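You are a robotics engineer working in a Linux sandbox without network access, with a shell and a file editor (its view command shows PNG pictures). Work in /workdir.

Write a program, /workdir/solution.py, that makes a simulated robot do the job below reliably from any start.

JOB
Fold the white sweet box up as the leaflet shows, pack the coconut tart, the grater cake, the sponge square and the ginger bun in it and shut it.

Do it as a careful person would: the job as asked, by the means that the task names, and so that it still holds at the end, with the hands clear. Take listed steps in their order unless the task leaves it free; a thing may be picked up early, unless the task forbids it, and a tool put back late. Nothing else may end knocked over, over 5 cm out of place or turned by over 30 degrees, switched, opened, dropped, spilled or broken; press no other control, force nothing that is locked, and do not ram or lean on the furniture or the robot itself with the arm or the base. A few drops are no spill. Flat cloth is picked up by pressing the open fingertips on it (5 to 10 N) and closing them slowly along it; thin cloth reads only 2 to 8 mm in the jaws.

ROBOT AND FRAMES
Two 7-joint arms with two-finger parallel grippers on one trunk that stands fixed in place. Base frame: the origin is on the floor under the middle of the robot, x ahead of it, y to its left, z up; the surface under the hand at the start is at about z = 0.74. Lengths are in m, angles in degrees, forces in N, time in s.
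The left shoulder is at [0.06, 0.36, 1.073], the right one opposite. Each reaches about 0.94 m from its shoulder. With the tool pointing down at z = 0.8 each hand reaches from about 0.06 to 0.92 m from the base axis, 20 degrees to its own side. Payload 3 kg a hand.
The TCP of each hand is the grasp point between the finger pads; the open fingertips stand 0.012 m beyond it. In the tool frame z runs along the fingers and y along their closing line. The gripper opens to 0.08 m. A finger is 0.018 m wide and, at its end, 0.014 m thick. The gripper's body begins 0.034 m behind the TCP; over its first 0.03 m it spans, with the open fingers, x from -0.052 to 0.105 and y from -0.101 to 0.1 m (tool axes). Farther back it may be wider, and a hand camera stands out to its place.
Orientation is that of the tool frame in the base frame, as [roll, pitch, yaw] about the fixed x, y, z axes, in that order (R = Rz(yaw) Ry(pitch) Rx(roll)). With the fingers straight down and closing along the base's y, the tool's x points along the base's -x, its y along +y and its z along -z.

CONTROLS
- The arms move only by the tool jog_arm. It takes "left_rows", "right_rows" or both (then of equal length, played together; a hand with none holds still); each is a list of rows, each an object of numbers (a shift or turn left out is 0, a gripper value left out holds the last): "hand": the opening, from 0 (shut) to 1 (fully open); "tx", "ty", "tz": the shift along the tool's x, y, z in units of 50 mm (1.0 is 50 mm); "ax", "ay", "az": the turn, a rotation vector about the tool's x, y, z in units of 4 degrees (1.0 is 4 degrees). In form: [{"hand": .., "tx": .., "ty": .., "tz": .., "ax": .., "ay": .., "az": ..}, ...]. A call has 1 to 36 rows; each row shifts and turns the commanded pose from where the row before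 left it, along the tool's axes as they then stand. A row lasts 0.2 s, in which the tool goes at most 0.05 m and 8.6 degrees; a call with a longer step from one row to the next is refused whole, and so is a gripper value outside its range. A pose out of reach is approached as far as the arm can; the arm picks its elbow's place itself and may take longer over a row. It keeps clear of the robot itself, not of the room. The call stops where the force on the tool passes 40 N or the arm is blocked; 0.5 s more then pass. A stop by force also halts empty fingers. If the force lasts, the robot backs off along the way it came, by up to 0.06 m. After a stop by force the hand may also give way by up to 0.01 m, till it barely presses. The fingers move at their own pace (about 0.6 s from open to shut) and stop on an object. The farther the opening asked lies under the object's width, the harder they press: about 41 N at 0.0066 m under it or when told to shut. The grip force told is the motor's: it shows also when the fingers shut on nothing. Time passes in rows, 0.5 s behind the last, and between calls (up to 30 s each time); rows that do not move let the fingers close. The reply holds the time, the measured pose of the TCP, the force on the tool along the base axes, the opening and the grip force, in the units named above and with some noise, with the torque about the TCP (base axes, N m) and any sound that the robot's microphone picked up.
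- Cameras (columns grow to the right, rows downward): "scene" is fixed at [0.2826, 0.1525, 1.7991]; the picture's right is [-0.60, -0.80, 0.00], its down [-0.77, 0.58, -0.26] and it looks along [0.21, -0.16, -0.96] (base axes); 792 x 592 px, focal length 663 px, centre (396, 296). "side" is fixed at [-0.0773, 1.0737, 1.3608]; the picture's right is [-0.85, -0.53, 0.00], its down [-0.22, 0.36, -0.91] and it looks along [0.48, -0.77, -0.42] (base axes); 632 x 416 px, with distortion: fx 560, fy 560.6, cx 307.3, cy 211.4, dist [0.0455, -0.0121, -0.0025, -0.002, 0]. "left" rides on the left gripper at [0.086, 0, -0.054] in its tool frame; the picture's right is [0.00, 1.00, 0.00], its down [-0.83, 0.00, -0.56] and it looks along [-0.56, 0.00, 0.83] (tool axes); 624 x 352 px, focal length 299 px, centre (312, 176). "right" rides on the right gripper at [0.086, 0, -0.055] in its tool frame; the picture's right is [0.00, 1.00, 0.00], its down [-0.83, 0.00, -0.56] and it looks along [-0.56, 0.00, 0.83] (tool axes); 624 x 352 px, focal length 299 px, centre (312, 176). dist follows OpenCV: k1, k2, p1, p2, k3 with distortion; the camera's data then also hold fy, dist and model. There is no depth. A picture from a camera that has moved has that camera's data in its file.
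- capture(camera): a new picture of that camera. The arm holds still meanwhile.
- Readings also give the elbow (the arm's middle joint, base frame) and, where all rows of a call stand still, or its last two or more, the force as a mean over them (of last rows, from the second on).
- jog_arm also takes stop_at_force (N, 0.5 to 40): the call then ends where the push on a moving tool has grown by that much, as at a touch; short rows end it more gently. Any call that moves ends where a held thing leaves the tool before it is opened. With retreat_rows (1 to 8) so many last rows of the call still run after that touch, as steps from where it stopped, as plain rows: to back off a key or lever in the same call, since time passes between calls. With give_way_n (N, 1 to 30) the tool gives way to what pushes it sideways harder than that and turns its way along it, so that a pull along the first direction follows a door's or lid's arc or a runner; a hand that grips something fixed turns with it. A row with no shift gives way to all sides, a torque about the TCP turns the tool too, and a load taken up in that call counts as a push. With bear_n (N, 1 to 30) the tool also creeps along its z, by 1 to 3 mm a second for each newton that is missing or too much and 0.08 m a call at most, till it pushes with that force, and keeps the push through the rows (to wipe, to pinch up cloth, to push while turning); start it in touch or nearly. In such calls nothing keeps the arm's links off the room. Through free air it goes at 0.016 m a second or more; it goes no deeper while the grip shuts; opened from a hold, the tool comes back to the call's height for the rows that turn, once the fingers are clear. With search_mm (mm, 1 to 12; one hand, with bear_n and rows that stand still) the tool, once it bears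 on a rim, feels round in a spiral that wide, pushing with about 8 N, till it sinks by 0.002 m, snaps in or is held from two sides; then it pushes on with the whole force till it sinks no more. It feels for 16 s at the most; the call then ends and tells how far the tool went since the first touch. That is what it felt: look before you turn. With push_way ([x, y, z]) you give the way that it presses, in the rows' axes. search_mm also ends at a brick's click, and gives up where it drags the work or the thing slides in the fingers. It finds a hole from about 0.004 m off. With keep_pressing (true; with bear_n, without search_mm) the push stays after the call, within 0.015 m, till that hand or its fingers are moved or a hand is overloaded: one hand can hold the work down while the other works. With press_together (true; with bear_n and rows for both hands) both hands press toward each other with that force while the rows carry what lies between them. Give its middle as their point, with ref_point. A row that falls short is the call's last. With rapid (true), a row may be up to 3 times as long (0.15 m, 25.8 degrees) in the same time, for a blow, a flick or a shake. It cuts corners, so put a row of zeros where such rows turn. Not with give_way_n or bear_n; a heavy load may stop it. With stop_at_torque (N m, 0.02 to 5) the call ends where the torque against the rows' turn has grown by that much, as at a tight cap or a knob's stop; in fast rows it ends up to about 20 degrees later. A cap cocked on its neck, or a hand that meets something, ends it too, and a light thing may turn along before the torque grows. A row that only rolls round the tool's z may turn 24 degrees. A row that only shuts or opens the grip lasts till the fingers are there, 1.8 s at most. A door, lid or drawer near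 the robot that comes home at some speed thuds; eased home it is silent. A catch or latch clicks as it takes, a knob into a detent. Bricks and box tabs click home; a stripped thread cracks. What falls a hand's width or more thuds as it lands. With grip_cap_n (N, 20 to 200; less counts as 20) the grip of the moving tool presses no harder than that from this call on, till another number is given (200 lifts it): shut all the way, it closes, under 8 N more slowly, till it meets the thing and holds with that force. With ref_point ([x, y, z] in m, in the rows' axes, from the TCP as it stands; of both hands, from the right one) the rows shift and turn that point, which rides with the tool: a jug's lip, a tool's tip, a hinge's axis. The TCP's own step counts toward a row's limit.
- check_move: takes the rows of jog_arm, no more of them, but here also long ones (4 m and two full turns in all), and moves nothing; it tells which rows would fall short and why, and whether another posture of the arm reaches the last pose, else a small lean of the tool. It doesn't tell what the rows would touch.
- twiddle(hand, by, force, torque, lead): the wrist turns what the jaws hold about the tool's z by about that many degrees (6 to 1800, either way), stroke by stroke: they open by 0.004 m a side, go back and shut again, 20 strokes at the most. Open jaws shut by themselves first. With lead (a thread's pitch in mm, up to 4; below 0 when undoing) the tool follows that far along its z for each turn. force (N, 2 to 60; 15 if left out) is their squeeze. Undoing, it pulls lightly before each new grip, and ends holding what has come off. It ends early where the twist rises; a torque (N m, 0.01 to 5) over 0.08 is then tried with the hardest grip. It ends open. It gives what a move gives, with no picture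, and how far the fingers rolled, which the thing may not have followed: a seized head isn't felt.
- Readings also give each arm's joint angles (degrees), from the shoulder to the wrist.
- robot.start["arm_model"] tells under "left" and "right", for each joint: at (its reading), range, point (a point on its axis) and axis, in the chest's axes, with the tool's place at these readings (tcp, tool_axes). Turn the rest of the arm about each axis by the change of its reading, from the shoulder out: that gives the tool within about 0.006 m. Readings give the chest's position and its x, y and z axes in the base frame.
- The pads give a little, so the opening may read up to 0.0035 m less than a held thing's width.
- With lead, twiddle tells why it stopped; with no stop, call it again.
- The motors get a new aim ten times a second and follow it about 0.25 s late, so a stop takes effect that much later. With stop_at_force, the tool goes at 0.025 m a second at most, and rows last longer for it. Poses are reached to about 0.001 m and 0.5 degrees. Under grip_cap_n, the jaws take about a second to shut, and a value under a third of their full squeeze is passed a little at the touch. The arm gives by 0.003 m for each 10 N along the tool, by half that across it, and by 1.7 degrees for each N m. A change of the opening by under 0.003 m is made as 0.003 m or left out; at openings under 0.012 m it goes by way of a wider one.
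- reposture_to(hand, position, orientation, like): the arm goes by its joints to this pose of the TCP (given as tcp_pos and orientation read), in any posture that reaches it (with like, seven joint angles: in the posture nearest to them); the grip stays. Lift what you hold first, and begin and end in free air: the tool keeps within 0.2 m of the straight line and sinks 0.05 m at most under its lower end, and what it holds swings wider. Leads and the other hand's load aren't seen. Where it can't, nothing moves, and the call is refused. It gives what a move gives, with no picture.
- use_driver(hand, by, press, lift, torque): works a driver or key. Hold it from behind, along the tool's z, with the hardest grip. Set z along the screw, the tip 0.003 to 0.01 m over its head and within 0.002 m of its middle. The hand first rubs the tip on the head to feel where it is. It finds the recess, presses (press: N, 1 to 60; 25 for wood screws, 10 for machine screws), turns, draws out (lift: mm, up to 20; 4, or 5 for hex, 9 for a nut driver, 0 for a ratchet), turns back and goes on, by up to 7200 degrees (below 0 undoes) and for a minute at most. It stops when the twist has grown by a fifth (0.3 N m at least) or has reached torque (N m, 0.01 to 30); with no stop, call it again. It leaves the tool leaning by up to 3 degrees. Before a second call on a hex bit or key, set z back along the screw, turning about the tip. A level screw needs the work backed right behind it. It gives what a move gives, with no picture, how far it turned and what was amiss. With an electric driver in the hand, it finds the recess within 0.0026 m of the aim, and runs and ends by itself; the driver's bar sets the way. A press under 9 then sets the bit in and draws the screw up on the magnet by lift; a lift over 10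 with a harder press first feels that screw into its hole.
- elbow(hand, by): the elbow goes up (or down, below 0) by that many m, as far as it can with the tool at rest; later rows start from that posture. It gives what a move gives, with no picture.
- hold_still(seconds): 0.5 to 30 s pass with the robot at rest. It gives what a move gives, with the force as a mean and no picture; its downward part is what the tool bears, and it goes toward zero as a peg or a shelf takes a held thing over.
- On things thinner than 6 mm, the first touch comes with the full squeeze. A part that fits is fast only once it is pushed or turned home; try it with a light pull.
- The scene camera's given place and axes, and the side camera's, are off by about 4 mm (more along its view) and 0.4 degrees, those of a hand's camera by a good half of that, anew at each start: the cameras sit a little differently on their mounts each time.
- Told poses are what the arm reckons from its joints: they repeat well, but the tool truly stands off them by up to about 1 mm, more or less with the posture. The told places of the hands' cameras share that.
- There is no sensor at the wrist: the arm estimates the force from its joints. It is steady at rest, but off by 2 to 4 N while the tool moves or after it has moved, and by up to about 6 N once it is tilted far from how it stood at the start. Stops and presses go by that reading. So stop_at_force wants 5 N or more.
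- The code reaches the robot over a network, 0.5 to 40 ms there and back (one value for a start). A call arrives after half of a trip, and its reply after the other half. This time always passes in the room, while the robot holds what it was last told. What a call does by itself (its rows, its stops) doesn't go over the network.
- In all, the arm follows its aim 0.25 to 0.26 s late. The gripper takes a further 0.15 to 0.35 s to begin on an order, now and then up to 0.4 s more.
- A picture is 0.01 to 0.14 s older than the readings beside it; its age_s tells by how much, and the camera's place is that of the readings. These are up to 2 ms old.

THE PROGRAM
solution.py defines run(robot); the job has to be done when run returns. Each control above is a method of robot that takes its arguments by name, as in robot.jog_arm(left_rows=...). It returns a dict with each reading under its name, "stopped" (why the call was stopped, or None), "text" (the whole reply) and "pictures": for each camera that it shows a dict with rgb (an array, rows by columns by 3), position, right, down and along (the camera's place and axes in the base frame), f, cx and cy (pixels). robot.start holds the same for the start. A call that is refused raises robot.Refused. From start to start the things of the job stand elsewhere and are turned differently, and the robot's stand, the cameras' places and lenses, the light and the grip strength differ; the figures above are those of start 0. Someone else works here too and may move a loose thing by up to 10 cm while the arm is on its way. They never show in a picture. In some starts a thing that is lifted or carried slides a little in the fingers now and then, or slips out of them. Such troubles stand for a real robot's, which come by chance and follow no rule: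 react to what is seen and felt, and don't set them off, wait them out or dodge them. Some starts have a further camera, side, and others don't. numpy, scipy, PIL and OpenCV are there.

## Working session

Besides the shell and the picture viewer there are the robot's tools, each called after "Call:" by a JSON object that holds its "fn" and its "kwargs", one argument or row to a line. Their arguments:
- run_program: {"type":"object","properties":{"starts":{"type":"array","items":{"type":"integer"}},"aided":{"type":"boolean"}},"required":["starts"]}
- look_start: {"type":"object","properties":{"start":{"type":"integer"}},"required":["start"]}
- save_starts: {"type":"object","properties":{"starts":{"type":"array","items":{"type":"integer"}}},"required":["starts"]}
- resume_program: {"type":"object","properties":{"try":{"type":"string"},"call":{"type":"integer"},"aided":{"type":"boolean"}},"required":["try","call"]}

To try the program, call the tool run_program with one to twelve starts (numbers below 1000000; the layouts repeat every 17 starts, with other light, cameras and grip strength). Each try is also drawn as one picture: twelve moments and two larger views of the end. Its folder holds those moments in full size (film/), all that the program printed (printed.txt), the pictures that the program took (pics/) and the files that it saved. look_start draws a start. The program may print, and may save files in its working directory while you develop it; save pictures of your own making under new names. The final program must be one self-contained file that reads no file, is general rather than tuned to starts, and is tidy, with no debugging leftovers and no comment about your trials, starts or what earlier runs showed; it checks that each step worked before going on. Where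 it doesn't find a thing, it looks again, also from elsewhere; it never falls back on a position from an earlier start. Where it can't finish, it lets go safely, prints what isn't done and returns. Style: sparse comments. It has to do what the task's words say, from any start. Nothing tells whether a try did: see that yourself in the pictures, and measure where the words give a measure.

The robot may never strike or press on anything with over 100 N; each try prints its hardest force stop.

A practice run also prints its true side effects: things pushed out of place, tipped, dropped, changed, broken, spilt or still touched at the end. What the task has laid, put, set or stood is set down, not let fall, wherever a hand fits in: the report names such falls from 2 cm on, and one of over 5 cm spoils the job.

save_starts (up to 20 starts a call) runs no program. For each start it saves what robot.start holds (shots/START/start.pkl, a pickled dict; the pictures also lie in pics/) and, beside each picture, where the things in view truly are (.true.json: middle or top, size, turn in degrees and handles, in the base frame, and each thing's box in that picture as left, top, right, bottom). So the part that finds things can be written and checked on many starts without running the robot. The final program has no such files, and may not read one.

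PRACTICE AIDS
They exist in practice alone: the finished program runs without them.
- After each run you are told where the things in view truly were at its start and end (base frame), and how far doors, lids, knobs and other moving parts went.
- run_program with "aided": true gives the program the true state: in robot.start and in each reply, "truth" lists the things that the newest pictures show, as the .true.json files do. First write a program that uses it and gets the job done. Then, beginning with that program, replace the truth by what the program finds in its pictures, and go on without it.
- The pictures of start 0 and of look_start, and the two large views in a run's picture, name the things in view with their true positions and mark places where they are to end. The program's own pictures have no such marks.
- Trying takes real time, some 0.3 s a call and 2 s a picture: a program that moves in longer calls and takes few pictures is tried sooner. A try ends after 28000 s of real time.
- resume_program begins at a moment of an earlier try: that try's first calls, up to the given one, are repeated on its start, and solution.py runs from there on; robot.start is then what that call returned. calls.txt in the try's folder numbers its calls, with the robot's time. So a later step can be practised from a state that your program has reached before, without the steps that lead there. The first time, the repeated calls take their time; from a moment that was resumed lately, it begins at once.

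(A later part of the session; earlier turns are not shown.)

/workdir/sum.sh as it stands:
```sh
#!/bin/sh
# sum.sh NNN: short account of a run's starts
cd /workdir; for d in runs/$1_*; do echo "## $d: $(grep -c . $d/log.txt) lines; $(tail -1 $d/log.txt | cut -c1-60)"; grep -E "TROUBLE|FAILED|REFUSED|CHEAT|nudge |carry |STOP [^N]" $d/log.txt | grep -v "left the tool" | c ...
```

Call:
{"fn": "run_program", "kwargs": {
  "starts": [0,1,2,7,8,10],
  "aided": true
}}

```text
start 0: the program ran to its end; ended at 126 s after 89 calls; force stops 0; side effects: none; picture: runs/092_start0/film.png
truly, at the start (base frame, m): white sweet box middle [0.533, 0.143, 0.741], turned 5.0 degrees; coconut tart middle [0.629, -0.336, 0.762], turned 9.0 degrees; white sweet box inside top [0.533, 0.145, 0.743], turned 5.0 degrees; grater cake middle [0.616, -0.255, 0.762], turned 13.0 degrees; sponge square middle [0.604, -0.174, 0.762], turned 4.0 degrees; ginger bun middle [0.591, -0.093, 0.762], turned 9.0 degrees; white sweet box back wall middle [0.525, 0.254, 0.741], turned to -0.0 degrees (shut 90.0, open 0.0); white sweet box right side middle [0.639, 0.152, 0.741], turned to 0.0 degrees (shut 90.0, open 0.0); white sweet box left side middle [0.428, 0.135, 0.741], turned to -0.0 degrees (shut 90.0, open 0.0); white sweet box right back ear middle [0.63, 0.262, 0.741], turned to 0.0 degrees (shut 90.0, open 0.0); cooling board middle [0.61, -0.214, 0.746], turned 9.0 degrees; white sweet box left back ear middle [0.419, 0.245, 0.741], turned to 0.0 degrees (shut 90.0, open 0.0); white sweet box front wall middle [0.542, 0.032, 0.741], turned to -0.0 degrees (shut 90.0, open 0.0); white sweet box wall top middle [0.544, 0.005, 0.741], turned to -0.0 degrees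 (shut 90.0, open 0.0); white sweet box right front ear middle [0.648, 0.04, 0.741], turned to -0.0 degrees (shut 90.0, open 0.0); white sweet box lid middle [0.516, 0.36, 0.741], turned to 0.0 degrees (shut 90.0, open 0.0)
truly, at the end (base frame, m): white sweet box middle [0.529, 0.144, 0.741], turned 6.0 degrees; coconut tart middle [0.629, -0.336, 0.762], turned 9.0 degrees; white sweet box inside top [0.529, 0.146, 0.743], turned 6.0 degrees; grater cake middle [0.616, -0.255, 0.762], turned 13.0 degrees; sponge square middle [0.604, -0.174, 0.762], turned 4.0 degrees; ginger bun middle [0.591, -0.093, 0.762], turned 9.0 degrees; white sweet box right side middle [0.619, 0.153, 0.764], turned to 68.5 degrees (shut 90.0, open 0.0); white sweet box right back ear middle [0.609, 0.263, 0.764], turned to 0.0 degrees (shut 90.0, open 0.0); white sweet box back wall middle [0.519, 0.255, 0.742], turned to 0.0 degrees (shut 90.0, open 0.0); white sweet box right front ear middle [0.63, 0.041, 0.764], turned to 0.0 degrees (shut 90.0, open 0.0); white sweet box front wall middle [0.54, 0.033, 0.742], turned to 0.1 degrees (shut 90.0, open 0.0); white sweet box right lid wing middle [0.604, 0.373, 0.742], turned to 0.0 degrees (shut 90.0, open 0.0); white sweet box lid middle [0.508, 0.36, 0.742], turned to -0.0 degrees (shut 90.0, open 0.0); white sweet box wall top middle [0.543, 0.006, 0.742], turned to -0.0 degrees (shut 90.0, open 0.0); white sweet box left side middle [0.424, 0.134, 0.742], turned to 0.8 degrees (shut 90.0, open 0.0); white sweet box left back ear middle [0.413, 0.244, 0.742], turned to 0.3 degrees (shut 90.0, open 0.0)
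truly, parts that move: white sweet box back wall turns from 90 (shut) to 0 (open) degrees: -0 at the start, -0 to 0.1 on the way, 0 at the end; white sweet box right side turns from 90 (shut) to 0 (open) degrees: 0 at the start, 0 to 120.2 on the way, 68.5 at the end; white sweet box left side turns from 90 (shut) to 0 (open) degrees: -0 at the start, -0 to 0.8 on the way, 0.8 at the end; white sweet box right back ear turns from 90 (shut) to 0 (open) degrees: 0 at the start, 0 to 0 on the way, 0 at the end; white sweet box left back ear turns from 90 (shut) to 0 (open) degrees: 0 at the start, 0 to 0.3 on the way, 0.3 at the end; white sweet box front wall turns from 90 (shut) to 0 (open) degrees: -0 at the start, -0 to 0.1 on the way, 0.1 at the end; white sweet box wall top turns from 90 (shut) to 0 (open) degrees: -0 at the start, -0 to -0 on the way, -0 at the end; white sweet box right front ear turns from 90 (shut) to 0 (open) degrees: -0 at the start, -0 to -0 on the way, 0 at the end
fold_side: the box does not look as it should
Not done: fold_side -1, fold_back_corners, fold_front, click_tabs, fold_lid_parts, bend_lid, pack coconut tart, pack grater cake, pack sponge square, pack ginger bun, fold_lid_in, shut_lid

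start 1: the program ran to its end; ended at 484 s after 316 calls; force stops 1, the hardest at 40 N; side effects: sweet box inner is still touched; sweet box back is still touched; picture: runs/092_start1/film.png
truly, at the start (base frame, m): white sweet box middle [0.382, 0.224, 0.741], turned -16.0 degrees; coconut tart middle [0.568, -0.017, 0.762], turned -162.0 degrees; white sweet box inside top [0.383, 0.226, 0.743], turned -16.0 degrees; grater cake middle [0.593, -0.095, 0.762], turned -158.0 degrees; sponge square middle [0.619, -0.173, 0.762], turned -167.0 degrees; ginger bun middle [0.644, -0.251, 0.762], turned -162.0 degrees; leaflet middle [0.752, 0.352, 0.873], turned -87.0 degrees; white sweet box right back ear middle [0.514, 0.302, 0.741], turned to 0.0 degrees (shut 90.0, open 0.0); cooling board middle [0.606, -0.134, 0.746], turned -162.0 degrees; white sweet box right lid wing middle [0.534, 0.41, 0.741], turned to 0.0 degrees (shut 90.0, open 0.0); white sweet box right side middle [0.485, 0.195, 0.741], turned to 0.0 degrees (shut 90.0, open 0.0); white sweet box back wall middle [0.412, 0.331, 0.741], turned to -0.0 degrees (shut 90.0, open 0.0); white sweet box lid middle [0.441, 0.433, 0.741], turned to 0.0 degrees (shut 90.0, open 0.0); white sweet box lid flap middle [0.468, 0.531, 0.741], turned to 0.0 degrees (shut 90.0, open 0.0); white sweet box right front ear middle [0.454, 0.087, 0.741], turned to -0.0 degrees (shut 90.0, open 0.0); white sweet box left lid wing middle [0.349, 0.462, 0.741], turned to 0.0 degrees (shut 90.0, open 0.0)
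truly, at the end (base frame, m): white sweet box middle [0.464, 0.24, 0.741], turned 4.0 degrees; coconut tart middle [0.568, -0.017, 0.762], turned -162.0 degrees; white sweet box inside top [0.464, 0.242, 0.743], turned 4.0 degrees; grater cake middle [0.593, -0.095, 0.762], turned -158.0 degrees; sponge square middle [0.619, -0.173, 0.762], turned -167.0 degrees; ginger bun middle [0.644, -0.251, 0.762], turned -162.0 degrees; white sweet box wall top middle [0.47, 0.159, 0.793], turned to 51.0 degrees (shut 90.0, open 0.0); white sweet box back wall middle [0.457, 0.351, 0.741], turned to -0.0 degrees (shut 90.0, open 0.0); white sweet box inner wall middle [0.468, 0.186, 0.798], turned to 27.8 degrees (shut 90.0, open 0.0); white sweet box front wall middle [0.47, 0.155, 0.766], turned to 92.9 degrees (shut 90.0, open 0.0); white sweet box left front ear middle [0.411, 0.163, 0.77], turned to 108.9 degrees (shut 90.0, open 0.0); white sweet box right back ear middle [0.517, 0.328, 0.77], turned to 88.0 degrees (shut 90.0, open 0.0); white sweet box left back ear middle [0.401, 0.32, 0.77], turned to 88.3 degrees (shut 90.0, open 0.0); white sweet box right front ear middle [0.527, 0.17, 0.77], turned to 108.4 degrees (shut 90.0, open 0.0); white sweet box lid middle [0.45, 0.457, 0.741], turned to 0.0 degrees (shut 90.0, open 0.0); white sweet box left side middle [0.379, 0.235, 0.766], turned to 80.9 degrees (shut 90.0, open 0.0)
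truly, parts that move: white sweet box right back ear turns from 90 (shut) to 0 (open) degrees: 0 at the start, -21.6 to 154.3 on the way, 88 at the end; white sweet box right lid wing turns from 90 (shut) to 0 (open) degrees: 0 at the start, 0 to 0.5 on the way, 0.4 at the end; white sweet box right side turns from 90 (shut) to 0 (open) degrees: 0 at the start, 0 to 145.9 on the way, 83.5 at the end; white sweet box back wall turns from 90 (shut) to 0 (open) degrees: -0 at the start, -0.9 to 4 on the way, -0 at the end; white sweet box lid turns from 90 (shut) to 0 (open) degrees: 0 at the start, -0.1 to 0.6 on the way, 0 at the end; white sweet box lid flap turns from 90 (shut) to 0 (open) degrees: 0 at the start, 0 to 0 on the way, 0 at the end; white sweet box right front ear turns from 90 (shut) to 0 (open) degrees: -0 at the start, -21.4 to 108.4 on the way, 108.4 at the end; white sweet box left lid wing turns from 90 (shut) to 0 (open) degrees: 0 at the start, 0 to 1.4 on the way, 1.2 at the end
fold_front: stopped in row 27 (right hand): the force on the tool passed its limit at 40 N (the readings are from after the stop); the commanded pose is now the measured one
Not done: fold_front, click_tabs, fold_lid_parts, bend_lid, pack coconut tart, pack grater cake, pack sponge square, pack ginger bun, fold_lid_in, shut_lid

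start 2: the program ran to its end; ended at 387 s after 283 calls; force stops 1, the hardest at 40 N; side effects: sweet box inner is still touched; sweet box back is still touched; picture: runs/092_start2/film.png
truly, at the start (base frame, m): white sweet box middle [0.517, 0.191, 0.741], turned 50.0 degrees; coconut tart middle [0.457, -0.146, 0.762], turned -87.0 degrees; white sweet box inside top [0.516, 0.192, 0.743], turned 50.0 degrees; grater cake middle [0.539, -0.142, 0.762], turned -83.0 degrees; sponge square middle [0.621, -0.139, 0.762], turned -92.0 degrees; ginger bun middle [0.703, -0.135, 0.762], turned -87.0 degrees; cooling board middle [0.58, -0.14, 0.746], turned -87.0 degrees; white sweet box right side middle [0.585, 0.272, 0.741], turned to -0.0 degrees (shut 90.0, open 0.0); white sweet box right front ear middle [0.672, 0.2, 0.741], turned to -0.0 degrees (shut 90.0, open 0.0); white sweet box right back ear middle [0.5, 0.343, 0.741], turned to 0.0 degrees (shut 90.0, open 0.0); white sweet box left front ear middle [0.536, 0.037, 0.741], turned to -0.0 degrees (shut 90.0, open 0.0); white sweet box front wall middle [0.603, 0.119, 0.741], turned to -0.0 degrees (shut 90.0, open 0.0); white sweet box back wall middle [0.432, 0.262, 0.741], turned to -0.0 degrees (shut 90.0, open 0.0); white sweet box wall top middle [0.624, 0.102, 0.741], turned to -0.0 degrees (shut 90.0, open 0.0); leaflet middle [0.865, 0.16, 0.873], turned -100.0 degrees; white sweet box inner wall middle [0.646, 0.084, 0.741], turned to 0.0 degrees (shut 90.0, open 0.0)
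truly, at the end (base frame, m): white sweet box middle [0.564, 0.203, 0.741], turned 3.0 degrees; coconut tart middle [0.457, -0.146, 0.762], turned -87.0 degrees; white sweet box inside top [0.564, 0.204, 0.743], turned 3.0 degrees; grater cake middle [0.539, -0.142, 0.762], turned -83.0 degrees; sponge square middle [0.621, -0.139, 0.762], turned -92.0 degrees; ginger bun middle [0.703, -0.135, 0.762], turned -87.0 degrees; white sweet box wall top middle [0.569, 0.119, 0.791], turned to 84.7 degrees (shut 90.0, open 0.0); white sweet box back wall middle [0.559, 0.314, 0.741], turned to -0.0 degrees (shut 90.0, open 0.0); white sweet box inner wall middle [0.567, 0.146, 0.788], turned to 14.7 degrees (shut 90.0, open 0.0); white sweet box front wall middle [0.569, 0.116, 0.766], turned to 88.8 degrees (shut 90.0, open 0.0); white sweet box left front ear middle [0.516, 0.117, 0.767], turned to 90.0 degrees (shut 90.0, open 0.0); white sweet box right front ear middle [0.621, 0.122, 0.767], turned to 90.0 degrees (shut 90.0, open 0.0); white sweet box right back ear middle [0.614, 0.289, 0.767], turned to 88.3 degrees (shut 90.0, open 0.0); white sweet box left back ear middle [0.506, 0.284, 0.767], turned to 88.2 degrees (shut 90.0, open 0.0); white sweet box lid middle [0.553, 0.42, 0.741], turned to 0.0 degrees (shut 90.0, open 0.0); white sweet box left side middle [0.482, 0.198, 0.766], turned to 88.7 degrees (shut 90.0, open 0.0)
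truly, parts that move: white sweet box right side turns from 90 (shut) to 0 (open) degrees: -0 at the start, -0 to 145.3 on the way, 84 at the end; white sweet box right front ear turns from 90 (shut) to 0 (open) degrees: -0 at the start, -19.8 to 107.4 on the way, 90 at the end; white sweet box right back ear turns from 90 (shut) to 0 (open) degrees: 0 at the start, -20.1 to 154.8 on the way, 88.3 at the end; white sweet box left front ear turns from 90 (shut) to 0 (open) degrees: -0 at the start, -22.7 to 108.2 on the way, 90 at the end; white sweet box front wall turns from 90 (shut) to 0 (open) degrees: -0 at the start, -0.2 to 88.8 on the way, 88.8 at the end; white sweet box back wall turns from 90 (shut) to 0 (open) degrees: -0 at the start, -1.1 to 4.1 on the way, -0 at the end; white sweet box wall top turns from 90 (shut) to 0 (open) degrees: -0 at the start, -0.1 to 84.7 on the way, 84.7 at the end; white sweet box inner wall turns from 90 (shut) to 0 (open) degrees: 0 at the start, -0.9 to 16.1 on the way, 14.7 at the end
fold_front: stopped in row 27 (right hand): the force on the tool passed its limit at 40 N (the readings are from after the stop); the commanded pose is now the measured one
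Not done: fold_front, click_tabs, fold_lid_parts, bend_lid, pack coconut tart, pack grater cake, pack sponge square, pack ginger bun, fold_lid_in, shut_lid

start 7: the program ran to its end; ended at 382 s after 278 calls; force stops 0; side effects: sweet box back is still touched; picture: runs/092_start7/film.png
truly, at the start (base frame, m): white sweet box middle [0.593, 0.156, 0.741], turned 24.0 degrees; coconut tart middle [0.559, -0.189, 0.762], turned -154.0 degrees; white sweet box inside top [0.592, 0.157, 0.743], turned 24.0 degrees; grater cake middle [0.594, -0.263, 0.762], turned -150.0 degrees; sponge square middle [0.63, -0.337, 0.762], turned -159.0 degrees; ginger bun middle [0.665, -0.411, 0.762], turned -154.0 degrees; cooling board middle [0.612, -0.3, 0.746], turned -154.0 degrees; white sweet box front wall middle [0.637, 0.054, 0.741], turned to -0.0 degrees (shut 90.0, open 0.0); white sweet box wall top middle [0.648, 0.028, 0.741], turned to -0.0 degrees (shut 90.0, open 0.0); white sweet box right side middle [0.69, 0.198, 0.741], turned to 0.0 degrees (shut 90.0, open 0.0); leaflet middle [0.87, 0.169, 0.873], turned -83.0 degrees; white sweet box right front ear middle [0.735, 0.095, 0.741], turned to -0.0 degrees (shut 90.0, open 0.0); white sweet box inner wall middle [0.659, 0.003, 0.741], turned to 0.0 degrees (shut 90.0, open 0.0); white sweet box left side middle [0.496, 0.113, 0.741], turned to 0.0 degrees (shut 90.0, open 0.0); white sweet box left front ear middle [0.541, 0.01, 0.741], turned to -0.0 degrees (shut 90.0, open 0.0); white sweet box back wall middle [0.548, 0.258, 0.741], turned to -0.0 degrees (shut 90.0, open 0.0)
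truly, at the end (base frame, m): white sweet box middle [0.563, 0.164, 0.742], turned 2.0 degrees; coconut tart middle [0.559, -0.189, 0.762], turned -154.0 degrees; white sweet box inside top [0.563, 0.166, 0.743], turned 2.0 degrees; grater cake middle [0.594, -0.263, 0.762], turned -150.0 degrees; sponge square middle [0.63, -0.337, 0.762], turned -159.0 degrees; ginger bun middle [0.665, -0.411, 0.762], turned -154.0 degrees; white sweet box back wall middle [0.559, 0.275, 0.741], turned to -0.1 degrees (shut 90.0, open 0.0); white sweet box right back ear middle [0.624, 0.25, 0.774], turned to 88.2 degrees (shut 90.0, open 0.0); white sweet box left back ear middle [0.496, 0.245, 0.774], turned to 88.3 degrees (shut 90.0, open 0.0); white sweet box inner wall middle [0.569, 0.025, 0.799], turned to 1.4 degrees (shut 90.0, open 0.0); white sweet box lid middle [0.555, 0.381, 0.742], turned to 0.4 degrees (shut 90.0, open 0.0); white sweet box wall top middle [0.568, 0.037, 0.774], turned to 26.3 degrees (shut 90.0, open 0.0); white sweet box front wall middle [0.568, 0.058, 0.756], turned to 37.0 degrees (shut 90.0, open 0.0); white sweet box right lid wing middle [0.651, 0.388, 0.742], turned to 1.1 degrees (shut 90.0, open 0.0); white sweet box left lid wing middle [0.459, 0.38, 0.742], turned to 1.2 degrees (shut 90.0, open 0.0); white sweet box right front ear middle [0.633, 0.07, 0.774], turned to 61.9 degrees (shut 90.0, open 0.0)
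truly, parts that move: white sweet box front wall turns from 90 (shut) to 0 (open) degrees: -0 at the start, -1.2 to 71.2 on the way, 37 at the end; white sweet box wall top turns from 90 (shut) to 0 (open) degrees: -0 at the start, -0.1 to 48.8 on the way, 26.3 at the end; white sweet box right side turns from 90 (shut) to 0 (open) degrees: 0 at the start, 0 to 145.5 on the way, 84.2 at the end; white sweet box right front ear turns from 90 (shut) to 0 (open) degrees: -0 at the start, -20.3 to 107.7 on the way, 61.9 at the end; white sweet box inner wall turns from 90 (shut) to 0 (open) degrees: 0 at the start, 0 to 15 on the way, 1.4 at the end; white sweet box left side turns from 90 (shut) to 0 (open) degrees: 0 at the start, 0 to 147.1 on the way, 84.3 at the end; white sweet box left front ear turns from 90 (shut) to 0 (open) degrees: -0 at the start, -24.7 to 106.6 on the way, 61.5 at the end; white sweet box back wall turns from 90 (shut) to 0 (open) degrees: -0 at the start, -3.9 to 4 on the way, -0.1 at the end
fold_front: the front rests at 23 degrees
Not done: fold_front, click_tabs, fold_lid_parts, bend_lid, pack coconut tart, pack grater cake, pack sponge square, pack ginger bun, fold_lid_in, shut_lid

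start 8: the program ran to its end; ended at 193 s after 147 calls; force stops 0; side effects: sweet box left side is still touched; picture: runs/092_start8/film.png
truly, at the start (base frame, m): white sweet box middle [0.594, 0.172, 0.741], turned 26.0 degrees; coconut tart middle [0.608, -0.134, 0.762], turned -78.0 degrees; white sweet box inside top [0.594, 0.174, 0.743], turned 26.0 degrees; grater cake middle [0.688, -0.117, 0.762], turned -74.0 degrees; sponge square middle [0.768, -0.1, 0.762], turned -83.0 degrees; ginger bun middle [0.848, -0.082, 0.762], turned -78.0 degrees; white sweet box right back ear middle [0.641, 0.318, 0.741], turned to 0.0 degrees (shut 90.0, open 0.0); white sweet box back wall middle [0.545, 0.272, 0.741], turned to -0.0 degrees (shut 90.0, open 0.0); white sweet box right lid wing middle [0.583, 0.412, 0.741], turned to 0.0 degrees (shut 90.0, open 0.0); white sweet box lid middle [0.498, 0.367, 0.741], turned to 0.0 degrees (shut 90.0, open 0.0); white sweet box right side middle [0.69, 0.219, 0.741], turned to -0.0 degrees (shut 90.0, open 0.0); white sweet box left back ear middle [0.45, 0.225, 0.741], turned to 0.0 degrees (shut 90.0, open 0.0); cooling board middle [0.728, -0.108, 0.746], turned -78.0 degrees; white sweet box left lid wing middle [0.411, 0.328, 0.741], turned to 0.0 degrees (shut 90.0, open 0.0); white sweet box left side middle [0.499, 0.125, 0.741], turned to 0.0 degrees (shut 90.0, open 0.0); white sweet box lid flap middle [0.454, 0.458, 0.741], turned to 0.0 degrees (shut 90.0, open 0.0)
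truly, at the end (base frame, m): white sweet box middle [0.575, 0.202, 0.746], turned 3.0 degrees; coconut tart middle [0.608, -0.134, 0.762], turned -78.0 degrees; white sweet box inside top [0.575, 0.204, 0.748], turned 3.0 degrees; grater cake middle [0.688, -0.117, 0.762], turned -74.0 degrees; sponge square middle [0.768, -0.1, 0.762], turned -83.0 degrees; ginger bun middle [0.848, -0.082, 0.762], turned -78.0 degrees; white sweet box left side middle [0.476, 0.197, 0.769], turned to 43.1 degrees (shut 90.0, open 0.0); white sweet box left back ear middle [0.47, 0.307, 0.769], turned to 0.1 degrees (shut 90.0, open 0.0); white sweet box left front ear middle [0.483, 0.085, 0.769], turned to 1.2 degrees (shut 90.0, open 0.0); white sweet box front wall middle [0.581, 0.091, 0.747], turned to 0.7 degrees (shut 90.0, open 0.0); white sweet box back wall middle [0.568, 0.313, 0.747], turned to 0.7 degrees (shut 90.0, open 0.0); white sweet box wall top middle [0.582, 0.063, 0.747], turned to -0.0 degrees (shut 90.0, open 0.0); white sweet box inner wall middle [0.584, 0.036, 0.747], turned to -0.0 degrees (shut 90.0, open 0.0); white sweet box right side middle [0.666, 0.207, 0.764], turned to 67.8 degrees (shut 90.0, open 0.0); white sweet box left lid wing middle [0.467, 0.417, 0.754], turned to 1.4 degrees (shut 90.0, open 0.0); white sweet box right back ear middle [0.66, 0.318, 0.764], turned to 0.8 degrees (shut 90.0, open 0.0)
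truly, parts that move: white sweet box right back ear turns from 90 (shut) to 0 (open) degrees: 0 at the start, 0 to 2.4 on the way, 0.8 at the end; white sweet box back wall turns from 90 (shut) to 0 (open) degrees: -0 at the start, -0.7 to 3.9 on the way, 0.7 at the end; white sweet box right lid wing turns from 90 (shut) to 0 (open) degrees: 0 at the start, 0 to 0 on the way, 0 at the end; white sweet box lid turns from 90 (shut) to 0 (open) degrees: 0 at the start, 0 to 0 on the way, 0 at the end; white sweet box right side turns from 90 (shut) to 0 (open) degrees: -0 at the start, -0.1 to 119.4 on the way, 67.8 at the end; white sweet box left back ear turns from 90 (shut) to 0 (open) degrees: 0 at the start, 0 to 0.1 on the way, 0.1 at the end; white sweet box left lid wing turns from 90 (shut) to 0 (open) degrees: 0 at the start, 0 to 1.4 on the way, 1.4 at the end; white sweet box left side turns from 90 (shut) to 0 (open) degrees: 0 at the start, -0.1 to 43.1 on the way, 43.1 at the end
fold_side: the card is not in the jaws
Not done: fold_side -1, fold_back_corners, fold_front, click_tabs, fold_lid_parts, bend_lid, pack coconut tart, pack grater cake, pack sponge square, pack ginger bun, fold_lid_in, shut_lid

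start 10: the program ran to its end; ended at 403 s after 296 calls; force stops 1, the hardest at 42 N; side effects: sweet box inner is still touched; sweet box back is still touched; picture: runs/092_start10/film.png
truly, at the start (base frame, m): white sweet box middle [0.635, 0.219, 0.741], turned 5.0 degrees; coconut tart middle [0.633, -0.254, 0.762], turned -23.0 degrees; white sweet box inside top [0.635, 0.22, 0.743], turned 5.0 degrees; grater cake middle [0.665, -0.178, 0.762], turned -19.0 degrees; sponge square middle [0.698, -0.103, 0.762], turned -28.0 degrees; ginger bun middle [0.73, -0.027, 0.762], turned -23.0 degrees; white sweet box left side middle [0.529, 0.209, 0.741], turned to 0.0 degrees (shut 90.0, open 0.0); white sweet box left back ear middle [0.52, 0.32, 0.741], turned to 0.0 degrees (shut 90.0, open 0.0); white sweet box back wall middle [0.625, 0.329, 0.741], turned to -0.0 degrees (shut 90.0, open 0.0); white sweet box left front ear middle [0.539, 0.097, 0.741], turned to -0.0 degrees (shut 90.0, open 0.0); white sweet box front wall middle [0.645, 0.108, 0.741], turned to -0.0 degrees (shut 90.0, open 0.0); white sweet box right side middle [0.741, 0.228, 0.741], turned to 0.0 degrees (shut 90.0, open 0.0); white sweet box left lid wing middle [0.52, 0.43, 0.741], turned to 0.0 degrees (shut 90.0, open 0.0); white sweet box wall top middle [0.647, 0.08, 0.741], turned to -0.0 degrees (shut 90.0, open 0.0); white sweet box right back ear middle [0.731, 0.338, 0.741], turned to 0.0 degrees (shut 90.0, open 0.0); white sweet box lid middle [0.616, 0.435, 0.741], turned to 0.0 degrees (shut 90.0, open 0.0)
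truly, at the end (base frame, m): white sweet box middle [0.566, 0.203, 0.741], turned 3.0 degrees; coconut tart middle [0.633, -0.254, 0.762], turned -23.0 degrees; white sweet box inside top [0.566, 0.205, 0.743], turned 3.0 degrees; grater cake middle [0.665, -0.178, 0.762], turned -19.0 degrees; sponge square middle [0.698, -0.103, 0.762], turned -28.0 degrees; ginger bun middle [0.73, -0.027, 0.762], turned -23.0 degrees; white sweet box wall top middle [0.571, 0.122, 0.792], turned to 63.5 degrees (shut 90.0, open 0.0); white sweet box back wall middle [0.56, 0.315, 0.741], turned to -0.0 degrees (shut 90.0, open 0.0); white sweet box inner wall middle [0.569, 0.149, 0.796], turned to 18.3 degrees (shut 90.0, open 0.0); white sweet box front wall middle [0.571, 0.118, 0.766], turned to 91.8 degrees (shut 90.0, open 0.0); white sweet box left front ear middle [0.514, 0.126, 0.769], turned to 107.1 degrees (shut 90.0, open 0.0); white sweet box right back ear middle [0.619, 0.29, 0.769], turned to 88.3 degrees (shut 90.0, open 0.0); white sweet box left back ear middle [0.505, 0.284, 0.769], turned to 88.4 degrees (shut 90.0, open 0.0); white sweet box right front ear middle [0.627, 0.132, 0.769], turned to 106.9 degrees (shut 90.0, open 0.0); white sweet box lid middle [0.555, 0.42, 0.741], turned to 0.0 degrees (shut 90.0, open 0.0); white sweet box left side middle [0.482, 0.199, 0.766], turned to 83.6 degrees (shut 90.0, open 0.0)
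truly, parts that move: white sweet box left side turns from 90 (shut) to 0 (open) degrees: 0 at the start, -0.1 to 146 on the way, 83.6 at the end; white sweet box left back ear turns from 90 (shut) to 0 (open) degrees: 0 at the start, -22.2 to 155.1 on the way, 88.4 at the end; white sweet box back wall turns from 90 (shut) to 0 (open) degrees: -0 at the start, -0.9 to 3.9 on the way, -0 at the end; white sweet box left front ear turns from 90 (shut) to 0 (open) degrees: -0 at the start, -21.9 to 107.9 on the way, 107.1 at the end; white sweet box front wall turns from 90 (shut) to 0 (open) degrees: -0 at the start, -0.4 to 91.8 on the way, 91.8 at the end; white sweet box right side turns from 90 (shut) to 0 (open) degrees: 0 at the start, 0 to 145.1 on the way, 83.9 at the end; white sweet box left lid wing turns from 90 (shut) to 0 (open) degrees: 0 at the start, 0 to 1.4 on the way, 1.2 at the end; white sweet box wall top turns from 90 (shut) to 0 (open) degrees: -0 at the start, -0.1 to 63.5 on the way, 63.5 at the end
fold_front: stopped in row 27 (right hand): the force on the tool passed its limit at 42 N (the readings are from after the stop); the commanded pose is now the measured one
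Not done: fold_front, click_tabs, fold_lid_parts, bend_lid, pack coconut tart, pack grater cake, pack sponge square, pack ginger bun, fold_lid_in, shut_lid
```

```bash
cd /workdir && ./sum.sh 092
```

```text
## runs/092_start0: 34 lines; END t=126 pics 29
86 carry [529.8 143.3   5.3] [560. 235.   4.]
89 LOOK FAILED sh0.69 [530. 143.   5.] err[ 0.8 -0.7 -0.5] RS=73(68)
89 TROUBLE the box does not look as it should
## runs/092_start1: 118 lines; END t=484 pics 84
100 carry [378.  225.5 -15.2] [464. 235.   4.]
160 carry [462.  234.6   3.6] [464. 235.   4.]
316 jog_arm TEXT [] STOP stopped in row 27 (right hand): the force on the tool passed its limit at 40 N (the readings are from after the stop); the commanded pose is now 
316 TROUBLE stopped in row 27 (right hand): the force on the tool passed its limit at 40 N (the readings are from after the stop); the commanded pose is now the measured 
## runs/092_start10: 115 lines; END t=403 pics 82
144 carry [633.1 219.1   4.9] [560. 200.   4.]
296 jog_arm TEXT [] STOP stopped in row 27 (right hand): the force on the tool passed its limit at 42 N (the readings are from after the stop); the commanded pose is now 
296 TROUBLE stopped in row 27 (right hand): the force on the tool passed its limit at 42 N (the readings are from after the stop); the commanded pose is now the measured 
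## runs/092_start2: 113 lines; END t=388 pics 80
85 carry [517.8 188.2  51.2] [560. 200.   4.]
283 jog_arm TEXT [] STOP stopped in row 27 (right hand): the force on the tool passed its limit at 40 N (the readings are from after the stop); the commanded pose is now 
283 TROUBLE stopped in row 27 (right hand): the force on the tool passed its limit at 40 N (the readings are from after the stop); the commanded pose is now the measured 
## runs/092_start7: 112 lines; END t=382 pics 80
38 nudge 0 55
95 carry [536.9 136.3  23.7] [560. 165.   4.]
278 TROUBLE the front rests at 23 degrees
## runs/092_start8: 55 lines; END t=193 pics 44
38 nudge 0 30
95 carry [565.7 159.3  25.5] [560. 200.   4.]
147 TROUBLE the card is not in the jaws
11:02:58
```

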